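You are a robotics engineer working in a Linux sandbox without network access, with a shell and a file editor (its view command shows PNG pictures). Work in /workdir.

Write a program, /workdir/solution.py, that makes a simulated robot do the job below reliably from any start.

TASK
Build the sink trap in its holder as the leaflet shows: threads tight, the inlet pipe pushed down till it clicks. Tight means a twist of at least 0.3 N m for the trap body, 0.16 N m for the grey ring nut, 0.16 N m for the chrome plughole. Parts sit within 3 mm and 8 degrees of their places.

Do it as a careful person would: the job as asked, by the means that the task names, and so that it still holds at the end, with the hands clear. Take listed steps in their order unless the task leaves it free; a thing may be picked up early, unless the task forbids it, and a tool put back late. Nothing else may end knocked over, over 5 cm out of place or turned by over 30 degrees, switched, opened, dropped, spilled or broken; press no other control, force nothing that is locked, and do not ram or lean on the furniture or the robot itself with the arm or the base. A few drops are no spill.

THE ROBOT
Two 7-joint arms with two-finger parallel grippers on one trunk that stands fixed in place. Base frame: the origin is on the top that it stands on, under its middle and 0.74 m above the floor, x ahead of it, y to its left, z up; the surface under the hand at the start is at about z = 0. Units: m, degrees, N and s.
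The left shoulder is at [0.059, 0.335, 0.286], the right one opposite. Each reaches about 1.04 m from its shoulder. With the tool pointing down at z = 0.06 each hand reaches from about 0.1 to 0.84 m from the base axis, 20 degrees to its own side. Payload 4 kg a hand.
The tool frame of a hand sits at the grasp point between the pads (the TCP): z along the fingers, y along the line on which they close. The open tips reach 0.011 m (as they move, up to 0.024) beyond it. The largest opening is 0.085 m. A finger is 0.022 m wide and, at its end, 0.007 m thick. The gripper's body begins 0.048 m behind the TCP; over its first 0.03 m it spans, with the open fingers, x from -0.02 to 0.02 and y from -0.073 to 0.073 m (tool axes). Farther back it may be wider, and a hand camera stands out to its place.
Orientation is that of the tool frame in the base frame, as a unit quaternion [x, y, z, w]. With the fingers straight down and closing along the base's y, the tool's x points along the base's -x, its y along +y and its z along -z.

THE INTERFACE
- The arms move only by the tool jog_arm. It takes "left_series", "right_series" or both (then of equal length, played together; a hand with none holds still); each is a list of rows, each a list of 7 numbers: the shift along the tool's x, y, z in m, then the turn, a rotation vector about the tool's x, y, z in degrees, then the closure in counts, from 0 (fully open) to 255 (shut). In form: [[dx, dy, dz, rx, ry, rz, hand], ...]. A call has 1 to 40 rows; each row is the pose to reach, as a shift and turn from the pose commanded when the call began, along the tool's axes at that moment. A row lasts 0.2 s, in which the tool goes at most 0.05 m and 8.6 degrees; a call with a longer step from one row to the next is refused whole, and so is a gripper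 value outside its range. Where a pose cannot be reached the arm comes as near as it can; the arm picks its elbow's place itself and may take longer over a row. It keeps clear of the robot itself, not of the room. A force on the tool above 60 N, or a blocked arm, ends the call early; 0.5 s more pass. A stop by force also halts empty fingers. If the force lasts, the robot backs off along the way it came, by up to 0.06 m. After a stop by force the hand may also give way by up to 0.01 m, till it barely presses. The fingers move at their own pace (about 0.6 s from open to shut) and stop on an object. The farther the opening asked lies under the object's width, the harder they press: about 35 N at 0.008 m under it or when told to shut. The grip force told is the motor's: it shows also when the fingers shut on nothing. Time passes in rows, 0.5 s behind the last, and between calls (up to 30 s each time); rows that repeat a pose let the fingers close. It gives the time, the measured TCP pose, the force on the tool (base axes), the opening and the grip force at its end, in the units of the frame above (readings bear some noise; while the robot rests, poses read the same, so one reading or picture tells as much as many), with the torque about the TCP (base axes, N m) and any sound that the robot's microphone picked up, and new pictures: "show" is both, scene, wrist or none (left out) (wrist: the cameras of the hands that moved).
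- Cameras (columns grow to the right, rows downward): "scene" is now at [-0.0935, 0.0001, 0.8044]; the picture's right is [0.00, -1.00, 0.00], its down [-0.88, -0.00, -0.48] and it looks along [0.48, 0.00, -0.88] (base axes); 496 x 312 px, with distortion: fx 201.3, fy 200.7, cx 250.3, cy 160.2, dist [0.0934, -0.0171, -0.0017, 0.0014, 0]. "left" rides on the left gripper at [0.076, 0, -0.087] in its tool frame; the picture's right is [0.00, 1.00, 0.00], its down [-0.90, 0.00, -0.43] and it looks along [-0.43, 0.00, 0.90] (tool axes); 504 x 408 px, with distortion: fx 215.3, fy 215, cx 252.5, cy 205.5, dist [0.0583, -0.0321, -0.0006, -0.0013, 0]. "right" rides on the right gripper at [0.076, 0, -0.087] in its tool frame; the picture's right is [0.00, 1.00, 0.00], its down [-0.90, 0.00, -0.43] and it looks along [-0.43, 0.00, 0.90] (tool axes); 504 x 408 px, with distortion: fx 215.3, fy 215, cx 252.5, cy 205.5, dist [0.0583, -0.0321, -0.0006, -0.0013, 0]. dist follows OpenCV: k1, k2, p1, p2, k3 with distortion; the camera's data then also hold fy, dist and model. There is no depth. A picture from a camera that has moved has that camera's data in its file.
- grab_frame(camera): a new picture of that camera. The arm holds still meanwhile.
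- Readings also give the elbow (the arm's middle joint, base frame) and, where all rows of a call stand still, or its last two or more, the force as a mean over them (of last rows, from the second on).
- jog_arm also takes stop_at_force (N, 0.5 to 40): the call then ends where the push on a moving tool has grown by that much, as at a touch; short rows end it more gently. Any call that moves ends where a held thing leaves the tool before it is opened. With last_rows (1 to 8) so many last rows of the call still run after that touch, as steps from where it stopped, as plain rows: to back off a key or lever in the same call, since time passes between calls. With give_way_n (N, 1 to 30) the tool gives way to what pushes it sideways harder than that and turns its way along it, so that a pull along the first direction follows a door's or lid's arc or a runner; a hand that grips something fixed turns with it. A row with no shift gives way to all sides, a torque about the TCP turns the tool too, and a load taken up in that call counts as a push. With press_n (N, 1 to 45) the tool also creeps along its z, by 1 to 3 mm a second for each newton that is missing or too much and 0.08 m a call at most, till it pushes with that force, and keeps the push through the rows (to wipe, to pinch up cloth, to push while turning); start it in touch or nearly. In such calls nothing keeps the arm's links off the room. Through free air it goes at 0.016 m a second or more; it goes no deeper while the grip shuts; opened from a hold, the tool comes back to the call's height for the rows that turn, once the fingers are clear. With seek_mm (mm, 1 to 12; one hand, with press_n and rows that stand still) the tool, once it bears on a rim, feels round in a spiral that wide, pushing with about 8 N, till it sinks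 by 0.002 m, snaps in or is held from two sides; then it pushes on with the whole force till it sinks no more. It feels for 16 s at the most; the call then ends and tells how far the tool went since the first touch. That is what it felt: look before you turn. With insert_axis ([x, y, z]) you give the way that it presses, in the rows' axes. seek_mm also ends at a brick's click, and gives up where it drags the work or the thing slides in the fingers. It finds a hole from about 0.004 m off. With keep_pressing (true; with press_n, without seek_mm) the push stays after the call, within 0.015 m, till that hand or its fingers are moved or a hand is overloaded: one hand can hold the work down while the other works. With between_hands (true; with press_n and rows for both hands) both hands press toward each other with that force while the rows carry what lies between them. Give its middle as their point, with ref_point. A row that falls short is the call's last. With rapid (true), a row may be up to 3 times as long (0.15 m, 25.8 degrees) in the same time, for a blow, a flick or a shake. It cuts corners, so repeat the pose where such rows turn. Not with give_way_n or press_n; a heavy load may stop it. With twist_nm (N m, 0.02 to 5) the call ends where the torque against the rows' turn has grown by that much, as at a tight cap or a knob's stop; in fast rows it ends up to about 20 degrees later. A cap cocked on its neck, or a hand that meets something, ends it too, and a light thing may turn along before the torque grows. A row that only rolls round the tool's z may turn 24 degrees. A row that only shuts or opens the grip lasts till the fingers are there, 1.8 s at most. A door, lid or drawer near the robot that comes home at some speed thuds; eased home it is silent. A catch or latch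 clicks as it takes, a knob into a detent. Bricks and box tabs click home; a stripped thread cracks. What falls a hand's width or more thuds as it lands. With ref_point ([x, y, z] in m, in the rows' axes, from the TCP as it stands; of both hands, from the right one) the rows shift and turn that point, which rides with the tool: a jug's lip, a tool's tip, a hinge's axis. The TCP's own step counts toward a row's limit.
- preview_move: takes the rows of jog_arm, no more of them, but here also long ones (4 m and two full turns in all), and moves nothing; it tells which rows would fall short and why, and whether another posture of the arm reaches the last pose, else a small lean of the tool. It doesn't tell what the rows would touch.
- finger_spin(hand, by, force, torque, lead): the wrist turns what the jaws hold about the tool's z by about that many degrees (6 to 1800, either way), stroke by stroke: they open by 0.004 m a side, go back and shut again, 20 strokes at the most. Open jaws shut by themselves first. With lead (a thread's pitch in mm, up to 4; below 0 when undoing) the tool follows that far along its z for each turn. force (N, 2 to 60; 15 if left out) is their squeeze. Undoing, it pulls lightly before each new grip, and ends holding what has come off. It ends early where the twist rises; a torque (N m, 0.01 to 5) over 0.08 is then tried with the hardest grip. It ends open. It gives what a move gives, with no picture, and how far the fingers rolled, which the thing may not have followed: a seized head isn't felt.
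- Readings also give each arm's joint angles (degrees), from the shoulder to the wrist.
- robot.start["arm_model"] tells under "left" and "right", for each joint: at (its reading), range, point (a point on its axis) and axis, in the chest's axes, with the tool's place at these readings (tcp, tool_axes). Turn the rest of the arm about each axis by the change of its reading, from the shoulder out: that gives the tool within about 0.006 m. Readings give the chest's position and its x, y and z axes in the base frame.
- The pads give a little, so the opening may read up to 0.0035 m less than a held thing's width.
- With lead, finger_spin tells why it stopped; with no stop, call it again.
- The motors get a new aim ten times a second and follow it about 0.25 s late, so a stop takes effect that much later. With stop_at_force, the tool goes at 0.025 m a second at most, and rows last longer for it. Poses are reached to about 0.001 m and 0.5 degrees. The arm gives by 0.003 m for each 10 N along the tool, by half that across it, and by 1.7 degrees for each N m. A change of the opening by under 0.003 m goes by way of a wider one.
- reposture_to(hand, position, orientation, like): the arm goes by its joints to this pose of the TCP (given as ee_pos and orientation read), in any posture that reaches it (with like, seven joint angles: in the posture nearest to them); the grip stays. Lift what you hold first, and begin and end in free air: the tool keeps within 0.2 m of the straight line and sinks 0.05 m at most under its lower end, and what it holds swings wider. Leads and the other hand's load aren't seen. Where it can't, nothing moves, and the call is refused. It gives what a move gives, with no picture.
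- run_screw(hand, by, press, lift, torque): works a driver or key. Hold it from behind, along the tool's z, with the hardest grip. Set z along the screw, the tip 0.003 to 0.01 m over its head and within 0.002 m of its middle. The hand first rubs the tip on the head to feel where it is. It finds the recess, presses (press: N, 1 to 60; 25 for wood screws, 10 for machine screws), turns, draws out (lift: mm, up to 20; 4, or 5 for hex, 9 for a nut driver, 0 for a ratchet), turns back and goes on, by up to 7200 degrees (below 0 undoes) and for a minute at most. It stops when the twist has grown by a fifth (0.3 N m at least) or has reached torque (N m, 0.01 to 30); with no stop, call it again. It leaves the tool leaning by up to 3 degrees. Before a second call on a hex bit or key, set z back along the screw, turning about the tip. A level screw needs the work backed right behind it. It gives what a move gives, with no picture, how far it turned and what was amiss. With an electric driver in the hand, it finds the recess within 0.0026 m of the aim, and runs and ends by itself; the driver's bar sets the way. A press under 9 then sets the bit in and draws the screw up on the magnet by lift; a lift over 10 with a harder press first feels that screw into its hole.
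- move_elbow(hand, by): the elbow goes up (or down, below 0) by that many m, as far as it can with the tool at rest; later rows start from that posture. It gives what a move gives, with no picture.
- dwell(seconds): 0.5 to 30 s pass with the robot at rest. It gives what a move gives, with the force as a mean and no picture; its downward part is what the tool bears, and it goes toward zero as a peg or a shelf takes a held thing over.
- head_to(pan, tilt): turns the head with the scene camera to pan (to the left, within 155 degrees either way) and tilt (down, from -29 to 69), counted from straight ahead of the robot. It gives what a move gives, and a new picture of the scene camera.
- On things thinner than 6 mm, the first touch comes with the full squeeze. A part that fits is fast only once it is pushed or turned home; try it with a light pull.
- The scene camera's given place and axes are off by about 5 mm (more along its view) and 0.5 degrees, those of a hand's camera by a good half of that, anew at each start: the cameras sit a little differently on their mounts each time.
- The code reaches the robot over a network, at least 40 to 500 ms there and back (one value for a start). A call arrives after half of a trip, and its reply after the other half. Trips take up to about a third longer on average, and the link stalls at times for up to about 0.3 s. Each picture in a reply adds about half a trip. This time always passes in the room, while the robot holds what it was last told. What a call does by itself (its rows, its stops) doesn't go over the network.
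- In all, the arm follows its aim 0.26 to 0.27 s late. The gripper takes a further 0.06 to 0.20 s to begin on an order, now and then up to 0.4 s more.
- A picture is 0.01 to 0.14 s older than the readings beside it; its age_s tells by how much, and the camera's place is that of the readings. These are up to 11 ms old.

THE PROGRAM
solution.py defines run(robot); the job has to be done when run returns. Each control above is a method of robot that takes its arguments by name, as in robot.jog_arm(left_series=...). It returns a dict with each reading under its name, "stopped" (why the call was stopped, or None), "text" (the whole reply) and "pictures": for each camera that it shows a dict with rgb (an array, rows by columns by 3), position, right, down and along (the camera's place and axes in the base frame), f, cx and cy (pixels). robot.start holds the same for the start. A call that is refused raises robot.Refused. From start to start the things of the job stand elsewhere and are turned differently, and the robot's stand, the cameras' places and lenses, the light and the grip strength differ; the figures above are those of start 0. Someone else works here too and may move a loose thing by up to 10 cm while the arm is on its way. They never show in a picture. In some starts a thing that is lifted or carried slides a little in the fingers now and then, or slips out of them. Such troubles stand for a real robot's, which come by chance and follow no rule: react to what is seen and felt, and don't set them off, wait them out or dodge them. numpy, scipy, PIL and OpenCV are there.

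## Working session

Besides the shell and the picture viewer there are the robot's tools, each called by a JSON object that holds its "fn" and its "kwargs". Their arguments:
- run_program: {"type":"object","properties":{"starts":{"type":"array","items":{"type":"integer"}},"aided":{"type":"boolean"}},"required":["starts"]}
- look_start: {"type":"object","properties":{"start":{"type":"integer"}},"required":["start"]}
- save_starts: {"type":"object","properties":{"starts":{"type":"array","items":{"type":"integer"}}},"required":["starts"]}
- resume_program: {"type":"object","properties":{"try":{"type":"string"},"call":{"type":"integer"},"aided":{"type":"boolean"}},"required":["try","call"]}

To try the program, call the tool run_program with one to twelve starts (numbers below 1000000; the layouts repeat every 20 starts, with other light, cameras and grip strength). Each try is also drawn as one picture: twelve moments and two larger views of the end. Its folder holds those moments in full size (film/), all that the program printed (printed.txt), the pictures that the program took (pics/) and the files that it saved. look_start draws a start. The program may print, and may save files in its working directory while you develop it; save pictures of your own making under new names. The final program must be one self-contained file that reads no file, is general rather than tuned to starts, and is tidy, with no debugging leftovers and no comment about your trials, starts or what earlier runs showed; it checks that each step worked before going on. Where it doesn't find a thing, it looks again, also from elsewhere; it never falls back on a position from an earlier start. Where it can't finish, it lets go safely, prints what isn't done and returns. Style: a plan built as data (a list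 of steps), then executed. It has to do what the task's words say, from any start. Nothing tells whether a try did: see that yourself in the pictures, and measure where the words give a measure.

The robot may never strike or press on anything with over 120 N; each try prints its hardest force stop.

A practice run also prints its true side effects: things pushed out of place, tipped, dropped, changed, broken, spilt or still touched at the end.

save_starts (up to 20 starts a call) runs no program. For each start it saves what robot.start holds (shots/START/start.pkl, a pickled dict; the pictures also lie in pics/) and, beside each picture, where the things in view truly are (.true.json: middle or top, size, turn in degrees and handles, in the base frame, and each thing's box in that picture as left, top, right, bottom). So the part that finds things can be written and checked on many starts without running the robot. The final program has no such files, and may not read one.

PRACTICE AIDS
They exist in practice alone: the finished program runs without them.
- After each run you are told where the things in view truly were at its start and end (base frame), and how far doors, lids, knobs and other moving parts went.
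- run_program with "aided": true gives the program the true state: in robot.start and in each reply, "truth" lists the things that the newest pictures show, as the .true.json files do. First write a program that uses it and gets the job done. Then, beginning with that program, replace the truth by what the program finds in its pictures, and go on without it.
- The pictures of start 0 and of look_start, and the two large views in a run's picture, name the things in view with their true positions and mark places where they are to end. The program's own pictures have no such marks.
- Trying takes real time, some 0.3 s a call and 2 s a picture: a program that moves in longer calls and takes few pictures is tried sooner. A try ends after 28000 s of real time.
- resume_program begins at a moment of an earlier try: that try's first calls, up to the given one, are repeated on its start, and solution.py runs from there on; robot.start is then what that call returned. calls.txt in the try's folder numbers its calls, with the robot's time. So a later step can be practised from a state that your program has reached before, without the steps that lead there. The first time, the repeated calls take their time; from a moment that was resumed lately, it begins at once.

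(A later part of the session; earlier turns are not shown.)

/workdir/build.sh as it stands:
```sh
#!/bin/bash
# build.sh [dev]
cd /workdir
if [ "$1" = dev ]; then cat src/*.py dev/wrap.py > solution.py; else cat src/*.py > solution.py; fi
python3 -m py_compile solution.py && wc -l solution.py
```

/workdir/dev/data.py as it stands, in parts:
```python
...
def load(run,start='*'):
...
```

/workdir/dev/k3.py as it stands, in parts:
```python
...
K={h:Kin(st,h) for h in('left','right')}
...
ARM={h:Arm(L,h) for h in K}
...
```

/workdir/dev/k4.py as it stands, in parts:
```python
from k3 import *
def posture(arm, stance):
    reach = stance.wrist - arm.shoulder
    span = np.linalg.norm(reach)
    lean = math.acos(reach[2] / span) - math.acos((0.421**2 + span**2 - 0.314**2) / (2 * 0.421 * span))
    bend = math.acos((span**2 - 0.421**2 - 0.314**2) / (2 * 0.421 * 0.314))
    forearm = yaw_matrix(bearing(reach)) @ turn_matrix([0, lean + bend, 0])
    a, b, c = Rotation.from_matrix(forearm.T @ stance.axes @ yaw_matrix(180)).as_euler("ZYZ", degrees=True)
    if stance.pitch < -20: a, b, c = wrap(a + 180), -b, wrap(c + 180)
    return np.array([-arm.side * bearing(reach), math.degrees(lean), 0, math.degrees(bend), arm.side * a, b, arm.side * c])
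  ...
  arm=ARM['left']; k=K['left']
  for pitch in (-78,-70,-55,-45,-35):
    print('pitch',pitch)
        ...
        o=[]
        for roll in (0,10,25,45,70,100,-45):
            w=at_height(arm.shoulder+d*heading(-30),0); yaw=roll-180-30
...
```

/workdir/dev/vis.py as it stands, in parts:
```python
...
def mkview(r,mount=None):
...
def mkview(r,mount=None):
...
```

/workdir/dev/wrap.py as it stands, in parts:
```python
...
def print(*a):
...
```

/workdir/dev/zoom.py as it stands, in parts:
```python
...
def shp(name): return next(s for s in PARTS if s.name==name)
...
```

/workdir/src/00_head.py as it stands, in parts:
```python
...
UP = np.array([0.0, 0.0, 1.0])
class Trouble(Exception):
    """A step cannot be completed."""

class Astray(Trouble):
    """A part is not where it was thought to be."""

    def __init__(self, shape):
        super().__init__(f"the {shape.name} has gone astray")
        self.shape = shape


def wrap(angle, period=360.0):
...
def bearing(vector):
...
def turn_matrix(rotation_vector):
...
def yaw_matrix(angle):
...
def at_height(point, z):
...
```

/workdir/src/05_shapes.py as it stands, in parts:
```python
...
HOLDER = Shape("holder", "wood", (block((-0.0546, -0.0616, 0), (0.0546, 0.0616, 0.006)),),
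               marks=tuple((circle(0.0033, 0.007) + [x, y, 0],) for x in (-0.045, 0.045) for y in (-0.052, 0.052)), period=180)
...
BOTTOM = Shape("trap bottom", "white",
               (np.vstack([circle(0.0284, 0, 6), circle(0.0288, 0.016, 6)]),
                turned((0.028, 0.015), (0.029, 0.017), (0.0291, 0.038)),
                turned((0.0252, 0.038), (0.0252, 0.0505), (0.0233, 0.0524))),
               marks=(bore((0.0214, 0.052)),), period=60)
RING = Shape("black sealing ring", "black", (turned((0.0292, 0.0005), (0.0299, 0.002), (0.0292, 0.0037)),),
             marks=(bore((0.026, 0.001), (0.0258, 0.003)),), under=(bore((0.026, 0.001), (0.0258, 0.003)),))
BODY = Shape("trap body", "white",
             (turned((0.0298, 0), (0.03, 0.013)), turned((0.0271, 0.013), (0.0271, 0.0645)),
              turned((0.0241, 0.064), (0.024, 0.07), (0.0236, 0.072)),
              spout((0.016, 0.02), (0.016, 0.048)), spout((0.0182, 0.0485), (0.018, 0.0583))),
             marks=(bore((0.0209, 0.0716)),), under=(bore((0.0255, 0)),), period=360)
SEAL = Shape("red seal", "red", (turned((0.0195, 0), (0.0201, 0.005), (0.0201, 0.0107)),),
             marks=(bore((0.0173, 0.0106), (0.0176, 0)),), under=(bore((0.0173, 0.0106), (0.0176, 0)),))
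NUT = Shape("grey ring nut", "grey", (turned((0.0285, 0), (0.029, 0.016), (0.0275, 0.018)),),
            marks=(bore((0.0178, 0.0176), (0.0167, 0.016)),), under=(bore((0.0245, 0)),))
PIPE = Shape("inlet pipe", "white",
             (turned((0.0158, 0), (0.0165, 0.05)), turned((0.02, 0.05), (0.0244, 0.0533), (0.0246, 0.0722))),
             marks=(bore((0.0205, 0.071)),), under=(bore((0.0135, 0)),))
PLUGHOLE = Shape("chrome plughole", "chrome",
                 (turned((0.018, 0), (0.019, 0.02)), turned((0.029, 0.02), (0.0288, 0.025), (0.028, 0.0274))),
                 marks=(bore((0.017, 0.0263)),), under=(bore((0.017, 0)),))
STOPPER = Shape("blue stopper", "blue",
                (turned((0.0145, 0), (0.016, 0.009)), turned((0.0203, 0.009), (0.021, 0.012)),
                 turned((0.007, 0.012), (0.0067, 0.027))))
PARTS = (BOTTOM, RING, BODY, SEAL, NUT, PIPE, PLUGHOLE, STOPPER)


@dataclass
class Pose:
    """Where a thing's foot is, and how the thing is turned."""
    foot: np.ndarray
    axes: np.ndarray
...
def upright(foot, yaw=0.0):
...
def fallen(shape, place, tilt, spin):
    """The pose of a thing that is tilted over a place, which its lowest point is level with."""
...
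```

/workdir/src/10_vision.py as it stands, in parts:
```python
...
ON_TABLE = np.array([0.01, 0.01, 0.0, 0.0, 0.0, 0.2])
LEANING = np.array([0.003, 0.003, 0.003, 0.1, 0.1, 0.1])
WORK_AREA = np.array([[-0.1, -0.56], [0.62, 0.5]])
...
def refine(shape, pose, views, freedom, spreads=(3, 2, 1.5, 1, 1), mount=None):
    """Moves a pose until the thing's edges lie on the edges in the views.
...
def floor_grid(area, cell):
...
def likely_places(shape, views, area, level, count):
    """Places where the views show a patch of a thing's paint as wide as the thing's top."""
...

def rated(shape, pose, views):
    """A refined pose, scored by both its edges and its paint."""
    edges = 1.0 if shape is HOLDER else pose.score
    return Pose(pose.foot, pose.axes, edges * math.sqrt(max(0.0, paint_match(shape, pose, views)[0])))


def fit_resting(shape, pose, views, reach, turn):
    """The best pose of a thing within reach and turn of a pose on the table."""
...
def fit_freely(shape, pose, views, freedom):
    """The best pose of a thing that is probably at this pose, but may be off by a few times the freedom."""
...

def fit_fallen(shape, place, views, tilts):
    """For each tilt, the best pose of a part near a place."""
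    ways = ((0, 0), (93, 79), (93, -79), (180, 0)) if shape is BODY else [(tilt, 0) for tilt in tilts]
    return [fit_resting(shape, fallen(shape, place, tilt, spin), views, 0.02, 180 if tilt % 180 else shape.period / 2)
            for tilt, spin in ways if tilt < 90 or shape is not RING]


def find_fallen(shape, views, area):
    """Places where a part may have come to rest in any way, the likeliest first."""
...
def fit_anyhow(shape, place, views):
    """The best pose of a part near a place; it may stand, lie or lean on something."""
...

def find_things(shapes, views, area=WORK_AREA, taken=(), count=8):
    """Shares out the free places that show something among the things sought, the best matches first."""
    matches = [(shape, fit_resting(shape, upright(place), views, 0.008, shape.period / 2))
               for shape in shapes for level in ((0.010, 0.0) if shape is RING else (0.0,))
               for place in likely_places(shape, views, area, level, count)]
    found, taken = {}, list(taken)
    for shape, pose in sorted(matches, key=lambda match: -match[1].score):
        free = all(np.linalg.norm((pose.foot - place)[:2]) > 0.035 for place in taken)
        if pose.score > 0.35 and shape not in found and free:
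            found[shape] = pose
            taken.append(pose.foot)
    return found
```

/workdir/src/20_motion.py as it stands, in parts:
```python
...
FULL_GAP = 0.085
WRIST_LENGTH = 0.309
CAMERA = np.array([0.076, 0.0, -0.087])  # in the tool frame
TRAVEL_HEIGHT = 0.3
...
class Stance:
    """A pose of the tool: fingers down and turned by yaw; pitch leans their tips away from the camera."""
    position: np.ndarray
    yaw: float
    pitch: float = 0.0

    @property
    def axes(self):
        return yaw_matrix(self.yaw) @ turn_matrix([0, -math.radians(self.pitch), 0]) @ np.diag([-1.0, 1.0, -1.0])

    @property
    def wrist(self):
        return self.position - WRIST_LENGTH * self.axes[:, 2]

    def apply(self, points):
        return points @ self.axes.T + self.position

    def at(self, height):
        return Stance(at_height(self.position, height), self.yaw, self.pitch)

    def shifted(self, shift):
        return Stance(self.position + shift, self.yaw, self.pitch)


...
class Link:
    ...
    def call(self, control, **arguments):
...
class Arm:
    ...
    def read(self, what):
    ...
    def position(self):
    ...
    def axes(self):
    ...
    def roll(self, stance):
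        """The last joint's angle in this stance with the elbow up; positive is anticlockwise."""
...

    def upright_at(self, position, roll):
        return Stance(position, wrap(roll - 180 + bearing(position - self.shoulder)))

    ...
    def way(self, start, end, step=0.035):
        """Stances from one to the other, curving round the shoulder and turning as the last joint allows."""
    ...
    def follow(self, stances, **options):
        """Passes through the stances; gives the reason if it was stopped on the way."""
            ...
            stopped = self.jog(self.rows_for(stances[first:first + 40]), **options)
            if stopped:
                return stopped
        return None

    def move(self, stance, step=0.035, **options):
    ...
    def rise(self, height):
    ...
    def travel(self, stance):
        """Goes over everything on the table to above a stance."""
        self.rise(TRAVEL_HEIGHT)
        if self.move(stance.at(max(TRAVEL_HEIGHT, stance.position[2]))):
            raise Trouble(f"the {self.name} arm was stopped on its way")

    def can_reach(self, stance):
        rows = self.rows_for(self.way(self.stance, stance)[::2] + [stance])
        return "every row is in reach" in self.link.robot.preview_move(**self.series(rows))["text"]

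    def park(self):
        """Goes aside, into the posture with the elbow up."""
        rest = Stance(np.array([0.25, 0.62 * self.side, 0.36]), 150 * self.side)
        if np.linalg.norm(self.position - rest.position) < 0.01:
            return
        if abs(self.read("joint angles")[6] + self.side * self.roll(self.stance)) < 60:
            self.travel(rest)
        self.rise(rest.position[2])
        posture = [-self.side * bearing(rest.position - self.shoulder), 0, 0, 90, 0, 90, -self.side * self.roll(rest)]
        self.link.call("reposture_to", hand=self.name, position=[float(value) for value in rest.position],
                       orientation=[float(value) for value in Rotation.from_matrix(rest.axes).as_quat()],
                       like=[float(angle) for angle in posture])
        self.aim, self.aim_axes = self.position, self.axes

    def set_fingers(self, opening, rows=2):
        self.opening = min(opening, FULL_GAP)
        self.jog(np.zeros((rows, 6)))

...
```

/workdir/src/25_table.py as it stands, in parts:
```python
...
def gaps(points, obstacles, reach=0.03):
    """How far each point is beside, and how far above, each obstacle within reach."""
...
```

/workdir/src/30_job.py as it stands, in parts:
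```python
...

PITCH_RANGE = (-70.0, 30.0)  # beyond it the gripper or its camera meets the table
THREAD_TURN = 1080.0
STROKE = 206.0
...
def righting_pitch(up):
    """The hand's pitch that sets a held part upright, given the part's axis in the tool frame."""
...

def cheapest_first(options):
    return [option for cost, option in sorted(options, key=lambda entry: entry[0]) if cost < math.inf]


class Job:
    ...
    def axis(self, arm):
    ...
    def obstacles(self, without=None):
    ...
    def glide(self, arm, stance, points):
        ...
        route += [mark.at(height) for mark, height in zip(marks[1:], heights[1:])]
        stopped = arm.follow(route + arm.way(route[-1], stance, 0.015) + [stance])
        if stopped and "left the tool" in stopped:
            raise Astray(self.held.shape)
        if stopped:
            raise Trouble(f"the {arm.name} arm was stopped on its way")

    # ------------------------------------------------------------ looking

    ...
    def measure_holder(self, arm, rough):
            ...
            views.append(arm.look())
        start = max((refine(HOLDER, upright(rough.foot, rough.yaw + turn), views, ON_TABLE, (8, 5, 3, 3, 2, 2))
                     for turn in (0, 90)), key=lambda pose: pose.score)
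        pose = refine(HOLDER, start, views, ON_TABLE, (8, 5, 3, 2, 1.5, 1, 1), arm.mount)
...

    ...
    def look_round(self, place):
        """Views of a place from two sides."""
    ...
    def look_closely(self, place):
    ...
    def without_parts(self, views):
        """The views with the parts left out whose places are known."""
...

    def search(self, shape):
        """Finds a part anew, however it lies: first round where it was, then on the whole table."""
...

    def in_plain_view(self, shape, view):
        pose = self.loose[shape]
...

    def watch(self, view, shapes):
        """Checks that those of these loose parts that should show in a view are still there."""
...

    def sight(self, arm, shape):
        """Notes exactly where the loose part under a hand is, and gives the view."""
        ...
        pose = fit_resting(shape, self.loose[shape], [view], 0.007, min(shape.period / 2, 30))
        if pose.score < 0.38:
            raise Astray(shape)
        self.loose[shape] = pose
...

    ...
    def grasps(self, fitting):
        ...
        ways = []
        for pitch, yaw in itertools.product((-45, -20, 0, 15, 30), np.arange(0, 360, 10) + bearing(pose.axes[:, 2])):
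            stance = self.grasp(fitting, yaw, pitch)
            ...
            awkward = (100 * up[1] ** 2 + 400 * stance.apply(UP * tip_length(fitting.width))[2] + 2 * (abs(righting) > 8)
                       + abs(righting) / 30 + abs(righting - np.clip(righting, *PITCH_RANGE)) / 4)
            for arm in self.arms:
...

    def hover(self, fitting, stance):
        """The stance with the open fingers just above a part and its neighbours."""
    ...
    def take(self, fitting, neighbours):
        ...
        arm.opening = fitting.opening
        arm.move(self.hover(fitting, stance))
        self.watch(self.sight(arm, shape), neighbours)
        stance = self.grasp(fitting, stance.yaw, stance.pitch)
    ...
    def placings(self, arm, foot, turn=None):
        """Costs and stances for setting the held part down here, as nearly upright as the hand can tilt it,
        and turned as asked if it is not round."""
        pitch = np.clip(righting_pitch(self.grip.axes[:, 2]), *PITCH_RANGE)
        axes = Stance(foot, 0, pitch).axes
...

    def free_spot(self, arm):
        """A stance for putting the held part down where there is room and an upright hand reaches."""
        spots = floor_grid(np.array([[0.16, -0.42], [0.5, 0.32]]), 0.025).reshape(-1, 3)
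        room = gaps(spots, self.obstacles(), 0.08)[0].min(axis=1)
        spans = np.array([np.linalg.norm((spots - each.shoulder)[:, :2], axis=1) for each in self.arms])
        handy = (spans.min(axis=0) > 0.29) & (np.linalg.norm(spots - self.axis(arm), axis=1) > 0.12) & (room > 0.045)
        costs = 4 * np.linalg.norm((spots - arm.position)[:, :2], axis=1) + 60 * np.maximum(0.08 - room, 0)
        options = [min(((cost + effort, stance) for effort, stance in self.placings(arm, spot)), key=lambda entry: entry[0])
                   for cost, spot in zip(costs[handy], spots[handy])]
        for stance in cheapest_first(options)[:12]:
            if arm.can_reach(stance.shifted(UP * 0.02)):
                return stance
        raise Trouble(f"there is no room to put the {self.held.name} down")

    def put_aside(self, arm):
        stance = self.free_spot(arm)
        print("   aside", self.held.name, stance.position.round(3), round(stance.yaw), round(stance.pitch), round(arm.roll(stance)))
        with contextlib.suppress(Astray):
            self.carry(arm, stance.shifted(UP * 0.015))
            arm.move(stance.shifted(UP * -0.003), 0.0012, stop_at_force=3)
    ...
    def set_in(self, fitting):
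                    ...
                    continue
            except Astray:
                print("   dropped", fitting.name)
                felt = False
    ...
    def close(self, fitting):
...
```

```bash
cd /workdir && cp -r src old/src_033 && python3 - <<'E'
import re
def sub(f,a,b,n=1):
    s=open('src/'+f).read(); assert s.count(a)>=1,(f,a); assert n!=1 or s.count(a)==1,(f,a,s.count(a)); open('src/'+f,'w').write(s.replace(a,b))
sub('00_head.py','''class Astray(Trouble):''','''class Dropped(Trouble):
    """The held part has left the fingers."""


class Astray(Trouble):''')
M='20_motion.py'
sub(M,'''WRIST_LENGTH = 0.309
''','''UPPER_ARM, FOREARM, WRIST_LENGTH = 0.421, 0.314, 0.309
''')
sub(M,'''    def apply(self, points):
        return points @ self.axes.T + self.position
''','''    @property
    def bent_back(self):
        """Whether it needs the wrist bent backward, which only a change of posture brings about."""
        return self.pitch < -30

    @property
    def righted(self):
        return Stance(at_height(self.wrist, self.position[2]), self.yaw)

    def apply(self, points):
        return points @ self.axes.T + self.position
''')
sub(M,'''    def upright_at(self, position, roll):''','''    def posture(self, stance):
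        """The joint angles for a stance with the elbow up."""
        reach = stance.wrist - self.shoulder
        span = min(np.linalg.norm(reach), UPPER_ARM + FOREARM - 0.001)
        bend = math.acos((span ** 2 - UPPER_ARM ** 2 - FOREARM ** 2) / (2 * UPPER_ARM * FOREARM))
        lean = math.acos(reach[2] / span) - math.atan2(FOREARM * math.sin(bend), UPPER_ARM + FOREARM * math.cos(bend))
        forearm = yaw_matrix(bearing(reach)) @ turn_matrix([0, lean + bend, 0])
        wrist = Rotation.from_matrix(forearm.T @ stance.axes @ yaw_matrix(180)).as_euler("ZYZ", degrees=True)
        if stance.bent_back:
            wrist = wrap(wrist * [1, -1, 1] + [180, 0, 180])
        return np.r_[-self.side * bearing(reach), np.degrees([lean, 0, bend]), wrist * [self.side, 1, self.side]]

    def upright_at(self, position, roll):''')
sub(M,'''            if stopped:
                return stopped
        return None
''','''            if stopped and "left the tool" in stopped:
                raise Dropped("a part has left the fingers")
            if stopped:
                return stopped
        return None
''')
sub(M,'''        self.rise(TRAVEL_HEIGHT)
        if self.move(stance.at(max(TRAVEL_HEIGHT, stance.position[2]))):
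            raise Trouble(f"the {self.name} arm was stopped on its way")
''','''        self.rise(TRAVEL_HEIGHT)
        if self.read("joint angles")[5] < 0:
            self.reposture(self.stance.righted)
        stance = stance.at(max(TRAVEL_HEIGHT, stance.position[2]))
        if self.move(stance.righted if stance.bent_back else stance):
            raise Trouble(f"the {self.name} arm was stopped on its way")
        if stance.bent_back:
            self.reposture(stance)

    def reposture(self, stance):
        for _ in range(2):
            stopped = self.link.call("reposture_to", hand=self.name, position=stance.position.tolist(),
                                     orientation=Rotation.from_matrix(stance.axes).as_quat().tolist(),
                                     like=self.posture(stance).tolist())["stopped"]
            self.aim, self.aim_axes = self.position, self.axes
            if not (stopped and "left the tool" in stopped):
                break
        if stopped:
            raise Trouble(f"the {self.name} arm was stopped on its way")
''')
s=open('src/'+M).read()
i=s.index("        posture = [-self.side * bearing(rest"); j=s.index("\n    def set_fingers")
s=s[:i]+"        self.reposture(rest)\n"+s[j:]
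s=s.replace('''        if abs(self.read("joint angles")[6] + self.side * self.roll(self.stance)) < 60:''','''        if self.stance.bent_back or abs(self.read("joint angles")[6] + self.side * self.roll(self.stance)) < 60:''')
open('src/'+M,'w').write(s)

J='30_job.py'
sub(J,'''PITCH_RANGE = (-70.0, 30.0)  # beyond it the gripper or its camera meets the table
''','''PITCH_RANGES = ((-75, -57), (-12, 30))  # beyond them the hand meets the table; between them the elbow sinks
''')
sub(J,'''def cheapest_first(options):''','''def workable(pitch):
    """The nearest pitch that a hand can have on the table."""
    return min((float(np.clip(pitch, *span)) for span in PITCH_RANGES), key=lambda near: abs(near - pitch))


def cheapest_first(options):''')
sub(J,'''        stopped = arm.follow(route + arm.way(route[-1], stance, 0.015) + [stance])
        if stopped and "left the tool" in stopped:
            raise Astray(self.held.shape)
        if stopped:
''','''        if arm.follow(route + arm.way(route[-1], stance, 0.015) + [stance]):
''')
sub(J,"itertools.product((-45, -20, 0, 15, 30),","itertools.product((-10, 0, 15, 30),")
sub(J,"abs(righting - np.clip(righting, *PITCH_RANGE)) / 4)","abs(righting - workable(righting)) / 4)")
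sub(J,"pitch = np.clip(righting_pitch(self.grip.axes[:, 2]), *PITCH_RANGE)","pitch = workable(righting_pitch(self.grip.axes[:, 2]))")
sub(J,"            raise Astray(self.held.shape)\n","            raise Dropped(f\"the {self.held.name} has left the fingers\")\n")
sub(J,'''        with contextlib.suppress(Astray):
''','''        with contextlib.suppress(Dropped):
            if stance.bent_back:
                arm.travel(stance)
''')
sub(J,'''            except Astray:
                print("   dropped"''','''            except Dropped:
                print("   dropped"''')
s=open('src/'+J).read()
i=s.index("    def free_spot"); j=s.index("    def put_aside")
s=s[:i]+'''    def free_spot(self, arm):
        """A stance for putting the held part down where there is room and an upright hand reaches."""
        spots = floor_grid(np.array([[0.18, -0.4], [0.49, 0.33]]), 0.025).reshape(-1, 3)
        room = gaps(spots, self.obstacles(), 0.12)[0].min(axis=1)
        spans = np.array([np.linalg.norm((spots - each.shoulder)[:, :2], axis=1) for each in self.arms])
        handy = (spans.min(axis=0) > 0.29) & (np.linalg.norm(spots - self.axis(arm), axis=1) > 0.12) & (room > 0.045)
        wanted = 0.07 if abs(righting_pitch(self.grip.axes[:, 2])) < 15 else 0.12  # a part that is turned over may roll
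        costs = 3 * np.linalg.norm((spots - arm.position)[:, :2], axis=1) + 60 * np.maximum(wanted - room, 0)
        stances = cheapest_first([(cost + effort, stance) for cost, spot in zip(costs[handy], spots[handy])
                                  for effort, stance in self.placings(arm, spot)])
        if not stances:
            raise Trouble(f"there is no room to put the {self.held.name} down")
        return stances[0]

'''+s[j:]
i=s.index("    def search"); j=s.index("    def in_plain_view")
s=s[:i]+'''    def candidates(self, shape, last):
        """Poses that a part may have, however it lies: first round where it was, then on the whole table."""
        looks = [(lambda: self.look_round(last.foot), last.foot[:2] + [[-0.17], [0.17]])] if last else []
        visited = []
        for look, area in looks + [(self.overview, WORK_AREA), (self.second_overview, WORK_AREA)]:
            places = find_fallen(shape, self.without_parts(look()), area)
            for place in [place for place in places if all(np.linalg.norm(place - other) > 0.02 for other in visited)][:2]:
                visited.append(place)
                yield fit_anyhow(shape, place, self.without_parts(self.look_closely(place)))

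    def search(self, shape):
        """Finds a part anew."""
        best = upright(np.zeros(3))
        for pose in self.candidates(shape, self.loose.pop(shape, None)):
            print("   search", shape.name, pose.apply(UP * shape.height / 2).round(3), round(pose.tilt), round(bearing(pose.axes[:, 2])), round(pose.score, 2))
            best = max(best, pose, key=lambda each: each.score)
            if best.score > 0.52:
                break
        if best.score < 0.35:
            raise Trouble(f"the {shape.name} is not found")
        self.loose[shape] = best

'''+s[j:]
s=s.replace('''    def sight(self, arm, shape):''','''    def sight(self, arm, shape, least):''').replace('''        if pose.score < 0.38:
            raise Astray(shape)''','''        print("   sight", shape.name, round(pose.score, 2))
        if pose.score < least:
            raise Astray(shape)''')
s=s.replace('''        arm.move(self.hover(fitting, stance))
        self.watch(self.sight(arm, shape), neighbours)''','''        arm.move(self.hover(fitting, stance))
        self.watch(self.sight(arm, shape, 0.6 * min(self.loose[shape].score, 0.62)), neighbours)''')
s=s.replace('''        self.watch(self.sight(arm, shape), neighbours)''','''        self.watch(self.sight(arm, shape, 0.22), neighbours)''')
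open('src/'+J,'w').write(s)
E
./build.sh; cat dev/t9.py
```

```text
1515 solution.py
import sys,time; sys.path.insert(0,'/workdir/dev')
from t5 import *
class Fake:
    class Refused(Exception): pass
    def __init__(s,rd): s.start=rd
    def preview_move(s,**k): return {'text':'every row is in reach'}
def mkjob(run,s):
    R=load(run,s); vs,T,hs=emulate(run,s)
    job=Job(Fake(R[12]['read']))
    job.holder={a:upright(hs[a.name].foot,wrap(hs[a.name].yaw,180)) for a in job.arms}
    job.loose={sh:truepose(sh,T) for sh in PARTS}
    job.fixed=posts(HOLDER,job.holder[job.left])
    t=T['seal rest']; job.fixed=np.vstack([job.fixed,posts(REST,upright([*t['centre'][:2],0],t['yaw']))])
    job.fixed=np.vstack([job.fixed,map_clutter(vs,job.obstacles())])
    return job
FITS=[TRAP_BOTTOM,BLACK_RING,TRAP_BODY,RED_SEAL,RING_NUT,INLET_PIPE,CHROME_PLUGHOLE,BLUE_STOPPER]
if __name__=='__main__':
  for run,s in ((32,21),(32,25)):
    job=mkjob(run,s)
    for f in FITS:
        keep=job.loose[f.shape]; o=[]
        for tilt in (0,90,180):
            if tilt: job.loose[f.shape]=fallen(f.shape,at_height(keep.foot,0),tilt,79)
            g=job.as_it_lies(f); t=time.time(); W=job.grasps(g)
            if not W: o.append('NONE'); continue
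            arm,st=W[0]; txt=f"{len(W)} {arm.name[0]} r{arm.roll(st):.0f} p{st.pitch}"
            if tilt:
                pose=job.loose.pop(f.shape); job.held=g; job.grip=Pose(st.position,st.axes).inverse().carrying(pose)
                try: p=job.free_spot(arm); txt+=f" -> {p.position.round(2)} r{arm.roll(p):.0f} p{p.pitch:.0f}"
                except Trouble as e: txt+=' NOROOM'
            o.append(txt+f" {time.time()-t:.1f}s")
        job.loose.pop(f.shape,None)
        print(f.name[-8:],' | '.join(o),[len(job.viewpoints(a,at_height(keep.foot,0))) for a in job.arms])
        job.loose[f.shape]=keep
```

```bash
cd /workdir && python3 - <<'E'
def sub(f,a,b,n=1):
    s=open('src/'+f).read(); assert s.count(a)==1,(f,a,s.count(a)); open('src/'+f,'w').write(s.replace(a,b))
sub('30_job.py',"0.6 * min(self.loose[shape].score, 0.62)","0.3")
sub('05_shapes.py','''PARTS = (BOTTOM, RING, BODY, SEAL, NUT, PIPE, PLUGHOLE, STOPPER)
''','''PARTS = (BOTTOM, RING, BODY, SEAL, NUT, PIPE, PLUGHOLE, STOPPER)

# The ways in which a toppled part can rest on a table, as tilt and turn about its own axis.
TOPPLED = {BOTTOM: [(76, 30), (90, 30), (180, 0)], RING: [], BODY: [(93, 79), (93, -79), (180, 0)],
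           SEAL: [(90, 0), (180, 0)], NUT: [(90, 0), (180, 0)], PIPE: [(81, 0), (180, 0)],
           PLUGHOLE: [(63, 0), (180, 0)], STOPPER: [(57, 0), (134, 0)]}
''')
s=open('src/10_vision.py').read()
i=s.index("def fit_fallen"); j=s.index("def find_things")
s=s[:i]+'''def fit_fallen(shape, place, views, ways):
    """For each way of lying, the best pose of a part near a place."""
    return [fit_resting(shape, fallen(shape, place, tilt, spin), views, 0.02, 180 if tilt % 180 else shape.period / 2)
            for tilt, spin in ways]


def find_fallen(shape, views, area):
    """Places where a part may have come to rest in any way, the likeliest first."""
    poses = [likeliest(fit_fallen(shape, place, views, [(0, 0), (15, 0)] + TOPPLED[shape]))
             for place in likely_places(shape, views, area, 0.0, 6)]
    print("   fallen", shape.name, [(pose.foot.round(2), round(pose.tilt), round(pose.score, 2)) for pose in poses])
    poses.sort(key=lambda pose: -pose.score)
    return [at_height(pose.apply(UP * shape.pivot), 0) for pose in poses if pose.score > 0.15]


def fit_anyhow(shape, place, views):
    """The best pose of a part near a place; it may stand, lie or, less likely, lean on something."""
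    resting = fit_fallen(shape, place, views, [(0, 0)] + TOPPLED[shape])
    propped = fit_fallen(shape, place, views, [(abs(tilt - 20), spin) for tilt, spin in [(0, 0)] + TOPPLED[shape]])
    leaning = [rated(shape, fit_freely(shape, pose, views, LEANING), views) for pose in resting + propped if pose.score]
    print("   anyhow", shape.name, *([(round(pose.tilt), round(pose.score, 2)) for pose in poses] for poses in (resting, leaning)))
    return likeliest(resting + [replace(pose, score=pose.score - 0.05) for pose in leaning
                                if pose.apply(shape.points)[:, 2].min() > -0.003])


'''+s[j:]
s=s.replace('''def rated(shape, pose, views):''','''def likeliest(poses):
    return max(poses, key=lambda pose: pose.score)


def rated(shape, pose, views):''')
open('src/10_vision.py','w').write(s)
sub('30_job.py',"max(best, pose, key=lambda each: each.score)","likeliest([best, pose])")
sub('30_job.py','''        start = max((refine(HOLDER, upright(rough.foot, rough.yaw + turn), views, ON_TABLE, (8, 5, 3, 3, 2, 2))
                     for turn in (0, 90)), key=lambda pose: pose.score)''','''        start = likeliest(refine(HOLDER, upright(rough.foot, rough.yaw + turn), views, ON_TABLE, (8, 5, 3, 3, 2, 2))
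                          for turn in (0, 90))''')
E
cat > dev/t11.py <<'E'
import sys,time; sys.path.insert(0,'/workdir/dev')
from zoom import *
import pickle
C=pickle.load(open('/workdir/dev/close.pkl','rb'))
POS={6:(0.353,-0.303),11:(0.274,0.019),12:(.265,.006),13:(.266,.005)}
for k,(run,start,idx,part,t,c,rs) in enumerate(C):
    if c[2]>0.2: continue
    sh=shp(part) if part else None
    place=np.array([*(t['centre'][:2] if t else POS[k]),0])+[0.004,-0.004,0]
    vs=[mkview(r,r['mount']) for r in rs]
    t0=time.time(); p=fit_anyhow(sh,place,vs)
    print(k,part,t and (t['centre'],t.get('tilt')),'=>',p.apply(UP*sh.height/2).round(3),round(p.tilt),round(p.score,2),round(time.time()-t0,1))
R=load(33,20)
print([(i,r['T']['red seal']['centre'],r['T']['red seal'].get('tilt')) for i,r in enumerate(R) if 'red seal' in r['T'] and i>280][:20])
E
python3 dev/t11.py
```

```text
   anyhow inlet pipe [(0, 0.6), (81, 0.0), (180, 0.19)] [(1, 0.64), (144, 0.15), (1, 0.64), (63, 0.29), (136, 0.27)]
0 inlet pipe ([0.179, -0.251, 0.036], 0) => [ 0.18  -0.251  0.036] 0 0.6 2.9
   anyhow trap body [(0, 0.18), (93, 0.0), (93, 0.0), (180, 0.67)] [(9, 0.27), (179, 0.63), (19, 0.18), (180, 0.4)]
1 trap body ([0.491, 0.279, 0.036], 180) => [0.477 0.276 0.036] 180 0.67 16.3
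   anyhow trap body [(0, 0.0), (93, 0.35), (93, 0.74), (180, 0.09)] [(79, 0.45), (93, 0.75), (167, 0.13), (79, 0.46), (93, 0.75), (124, 0.13)]
2 trap body ([0.504, 0.249, 0.025], 93) => [0.501 0.262 0.029] 93 0.74 19.8
   anyhow chrome plughole [(0, 0.74), (63, 0.21), (180, 0.19)] [(1, 0.74), (5, 0.63), (161, 0.18), (1, 0.75), (12, 0.59), (160, 0.48)]
3 chrome plughole ([0.396, 0.229, 0.014], 0) => [0.397 0.229 0.014] 0 0.74 8.4
   anyhow grey ring nut [(0, 0.35), (90, 0.08), (180, 0.58)] [(0, 0.39), (90, 0.09), (179, 0.6), (23, 0.25), (54, 0.14), (179, 0.59)]
4 grey ring nut ([0.186, -0.06, 0.009], 180) => [ 0.187 -0.06   0.009] 180 0.58 8.6
   anyhow grey ring nut [(0, 0.52), (90, 0.11), (180, 0.66)] [(2, 0.53), (122, 0.23), (177, 0.71), (15, 0.25), (49, 0.17), (176, 0.71)]
5 grey ring nut ([0.222, -0.143, 0.009], 180) => [ 0.222 -0.142  0.009] 180 0.66 7.4
   anyhow red seal [(0, 0.9), (90, 0.14), (180, 0.69)] [(2, 0.9), (46, 0.5), (179, 0.93), (2, 0.9), (23, 0.7), (179, 0.92)]
6 red seal None => [ 0.353 -0.303  0.005] 0 0.9 6.2
   anyhow black sealing ring [(0, 0.35)] [(11, 0.9), (11, 0.9)]
11 black sealing ring None => [0.274 0.019 0.008] 11 0.85 2.9
   anyhow black sealing ring [(0, 0.36)] [(11, 0.87), (11, 0.87)]
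12 black sealing ring None => [0.265 0.006 0.007] 11 0.82 3.1
   anyhow black sealing ring [(0, 0.36)] [(11, 0.91), (11, 0.91)]
13 black sealing ring None => [0.266 0.005 0.007] 11 0.86 3.8
   anyhow inlet pipe [(0, 0.0), (81, 0.72), (180, 0.05)] [(80, 0.75), (152, 0.16), (80, 0.75), (127, 0.13)]
14 inlet pipe ([0.504, -0.481, 0.021], 81) => [ 0.504 -0.48   0.021] 81 0.72 7.6
   anyhow trap body [(0, 0.22), (93, 0.0), (93, 0.0), (180, 0.78)] [(8, 0.26), (179, 0.69), (23, 0.21), (179, 0.43)]
17 trap body ([0.464, 0.162, 0.036], 180) => [0.465 0.148 0.036] 180 0.78 20.6
   anyhow trap body [(0, 0.0), (93, 0.53), (93, 0.19), (180, 0.12)] [(93, 0.53), (77, 0.28), (174, 0.13), (93, 0.71), (76, 0.31), (128, 0.17)]
18 trap body ([0.513, 0.19, 0.031], 93) => [0.518 0.177 0.028] 93 0.66 25.1
   anyhow trap bottom [(0, 0.64), (76, 0.21), (90, 0.2), (180, 0.37)] [(0, 0.64), (74, 0.22), (90, 0.21), (177, 0.41), (0, 0.67), (80, 0.19), (71, 0.21), (164, 0.28)]
22 trap bottom ([0.211, 0.07, 0.026], 0) => [0.211 0.07  0.026] 0 0.64 20.5
   anyhow chrome plughole [(0, 0.0), (63, 0.4), (180, 0.0)] [(63, 0.42), (39, 0.15), (136, 0.14)]
23 chrome plughole ([0.443, 0.34, 0.023], 63) => [0.442 0.34  0.023] 63 0.4 6.7
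   anyhow chrome plughole [(0, 0.78), (63, 0.27), (180, 0.2)] [(2, 0.77), (64, 0.38), (165, 0.26), (2, 0.77), (3, 0.76), (165, 0.57)]
24 chrome plughole ([0.461, 0.279, 0.014], 0) => [0.461 0.279 0.014] 0 0.78 10.6
   anyhow grey ring nut [(0, 0.7), (90, 0.07), (180, 0.35)] [(2, 0.72), (61, 0.11), (173, 0.41), (2, 0.72), (37, 0.32), (148, 0.16)]
26 grey ring nut ([0.462, -0.024, 0.009], 0) => [ 0.462 -0.024  0.009] 0 0.7 9.8
   anyhow blue stopper [(0, 0.89), (57, 0.21), (134, 0.25)] [(0, 0.89), (47, 0.42), (177, 0.88), (2, 0.89), (1, 0.89), (119, 0.37)]
27 blue stopper ([0.388, -0.328, 0.014], 0) => [ 0.388 -0.327  0.014] 0 0.89 7.8
[]
```

```bash
cd /workdir && python3 dev/t9.py 2>&1 | grep -v "^   "
```

```text
p bottom 170 l r1 p0 0.7s | 26 l r14 p30 -> [ 0.4  -0.29  0.04] r-44 p-60 3.5s | 169 l r-40 p30 -> [ 0.4  -0.31  0.04] r-45 p-75 3.7s [3, 3]
ing ring 91 r r7 p0 0.8s | 38 l r42 p15 -> [ 0.43 -0.34  0.02] r-30 p-75 3.2s | 95 r r5 p30 -> [ 0.43 -0.33  0.03] r-123 p-75 3.4s [3, 3]
rap body 208 l r-49 p0 0.7s | 48 l r47 p30 -> [ 0.4  -0.29  0.07] r2 p-60 3.1s | 209 l r41 p30 -> [ 0.4  -0.32  0.03] r51 p-75 3.7s [3, 3]
red seal 162 l r-22 p0 0.9s | 19 l r28 p0 -> [ 0.43 -0.34  0.02] r-30 p-75 3.9s | 165 l r-56 p30 -> [ 0.43 -0.33  0.02] r-30 p-75 4.6s [3, 3]
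ring nut 184 l r1 p0 0.8s | 46 r r-42 p30 -> [ 0.45 -0.34  0.02] r-109 p-60 4.1s | 184 l r-60 p30 -> [ 0.4  -0.32  0.03] r51 p-75 4.1s [3, 3]
let pipe 186 l r3 p0 0.7s | 33 r r-20 p30 -> [ 0.45 -0.34  0.07] r-93 p-60 4.0s | 187 r r39 p30 -> [ 0.45 -0.35  0.02] r-97 p-75 4.1s [3, 3]
plughole 150 r r24 p0 1.0s | 18 r r-26 p0 -> [ 0.45 -0.35  0.03] r-120 p-75 4.6s | 155 r r57 p30 -> [ 0.45 -0.34  0.03] r-120 p-75 4.8s [3, 3]
 stopper 104 l r40 p0 0.6s | 19 r r-28 p15 -> [ 0.43 -0.34  0.02] r-123 p-75 3.2s | 65 r r65 p30 -> [ 0.43 -0.35  0.02] r-122 p-75 3.9s [3, 3]
p bottom 106 l r2 p0 0.5s | 22 r r-30 p15 -> [0.21 0.06 0.03] r85 p-75 2.8s | 110 r r0 p30 -> [0.2  0.08 0.03] r101 p-75 3.2s [3, 3]
ing ring 103 l r-15 p0 0.6s | 40 l r37 p15 -> [0.44 0.05 0.02] r73 p-75 2.9s | 107 l r-11 p30 -> [0.46 0.05 0.03] r82 p-75 3.1s [3, 3]
rap body 132 l r-52 p0 0.6s | 14 l r15 p15 -> [0.44 0.12 0.07] r81 p-75 3.4s | 133 l r59 p30 -> [0.45 0.13 0.03] r-104 p-75 3.6s [3, 1]
red seal 212 l r2 p0 0.6s | 48 l r52 p30 -> [ 0.19 -0.04  0.02] r-91 p-60 2.6s | 211 l r60 p30 -> [0.19 0.01 0.02] r-114 p-75 2.6s [3, 3]
ring nut 164 r r16 p0 0.8s | 18 l r43 p0 -> [0.45 0.02 0.02] r96 p-75 2.5s | 164 l r-62 p30 -> [ 0.45 -0.    0.03] r86 p-75 3.0s [3, 3]
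let pipe 174 r r-1 p0 0.4s | 14 r r-14 p30 -> [ 0.47 -0.41  0.07] r79 p-60 2.2s | 173 r r-50 p30 -> [ 0.48 -0.4   0.02] r-105 p-75 2.5s [3, 3]
plughole 92 r r3 p0 0.4s | 12 r r15 p30 -> [ 0.47 -0.4   0.03] r78 p-60 2.3s | 92 r r42 p30 -> [ 0.47 -0.4   0.03] r85 p-75 2.3s [0, 3]
 stopper 106 r r-1 p0 0.3s | 12 r r-1 p30 -> [ 0.42 -0.33  0.02] r97 p-60 2.4s | 97 r r-42 p30 -> [ 0.45 -0.4   0.02] r-121 p-75 2.6s [0, 3]
```

```bash
cd /workdir/dev && sed -i 's/^def posture(arm, stance):/def posture(arm, stance): return arm.posture(stance)\ndef old_posture(arm, stance):/; s/for pitch in (-78,-70,-55,-45,-35)/for pitch in (-75,-57)/; s/for roll in (0,10,25,45,70,100,-45)/for roll in (0,20,70,115,130,-130)/' k4.py && python3 k4.py && python3 - <<'E'
import sys; sys.path.insert(0,'/workdir/dev')
from k4 import *
for h in ARM:
    a=ARM[h]; rest = Stance(np.array([0.25, 0.62 * a.side, 0.36]), 150 * a.side)
    print(a.posture(rest),old_posture(a,rest),K[h].fk(a.posture(rest))[0])
    s=Stance(np.array([0.4,-0.2*a.side,0.3]),100*a.side,-70); print(a.posture(s),K[h].fk(a.posture(s))[0], np.abs(K[h].fk(a.posture(s))[1]-s.axes).max())
E
cd /workdir; ./build.sh dev; cat dev/sum.sh
```

```text
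pitch -75
   0.27 76/1/1/-102/-0  76/0/-19/-100/-9  75/0/-65/-85/-25  75/2/-105/-64/-26  75/2/-121/-57/-22  75/-1/122/-58/23
   0.33 72/1/1/-89/-0  72/-0/-18/-88/-4  72/1/-67/-79/-13  72/2/-111/-68/-12  72/2/-126/-65/-10  72/-0/127/-66/11
   0.4 71/0/1/-75/-0  71/-1/-19/-76/1  71/1/-70/-74/-1  71/1/-115/-74/0  71/1/-130/-74/1  71/0/131/-75/0
   0.48 72/0/1/-61/-0  72/-3/-21/-63/8  72/2/-75/-69/13  72/1/-118/-81/13  72/0/-132/-84/11  72/1/132/-85/-10
pitch -57
   0.27 60/1/1/-75/-0  60/-8/-18/-76/1  60/-1/-60/-66/-18  60/4/-102/-48/-20  60/5/-120/-43/-16  60/-3/121/-44/16
   0.33 58/0/1/-62/0  59/-12/-21/-65/9  58/0/-66/-59/-6  58/4/-113/-52/-4  57/4/-128/-51/-3  58/-2/129/-52/3
   0.4 58/-0/1/-50/0  60/-16/-26/-55/18  58/3/-75/-52/8  58/3/-120/-58/9  58/2/-134/-61/8  58/-1/135/-61/-7
   0.48 61/-1/1/-37/0  62/-16/-32/-44/27  61/6/-86/-47/24  60/2/-125/-66/21  60/1/-138/-71/17  61/-0/138/-71/-17
[-56.171   4.257   0.     92.48   -0.     83.263  86.171] [-56.171   4.257   0.     92.48   -0.     83.263  86.171] [0.252 0.615 0.359]
[ 40.599  27.8     0.    115.796  57.401 -45.073 -32.145] [ 0.4   -0.206  0.299] 0.000240710390940653
[-56.171   4.257   0.     92.48   -0.     83.263  86.171] [-56.171   4.257   0.     92.48   -0.     83.263  86.171] [ 0.253 -0.614  0.359]
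[ 40.599  27.8     0.    115.796  57.401 -45.073 -32.145] [0.4   0.206 0.299] 0.00039608658803647057
1574 solution.py
#!/bin/bash
# sum.sh RUN : condensed log
for d in /workdir/runs/$1_start${2:-*}; do echo "== $(basename $d)"; grep -h "^##" $d/log.txt | grep -v -E "twist|stroke|done:" | cut -c4-250 | sed -E 's/^ *//; s/black sealing //; s/trap //; s/grey ring //; s/chrome //; s/inlet //; s/blue //; s/red //; s/np.float[0-9]*//g; s/\[ +/[/g' | tr -s ' ' | paste -sd'|' ; grep -h -E "heard|left the|leaves|out of reach|blocked|above 60" $d/log.txt | sed -E 's/ t[0-9.]+ p.*J\[[^]]*\]//' | cut -c1-200; done
```

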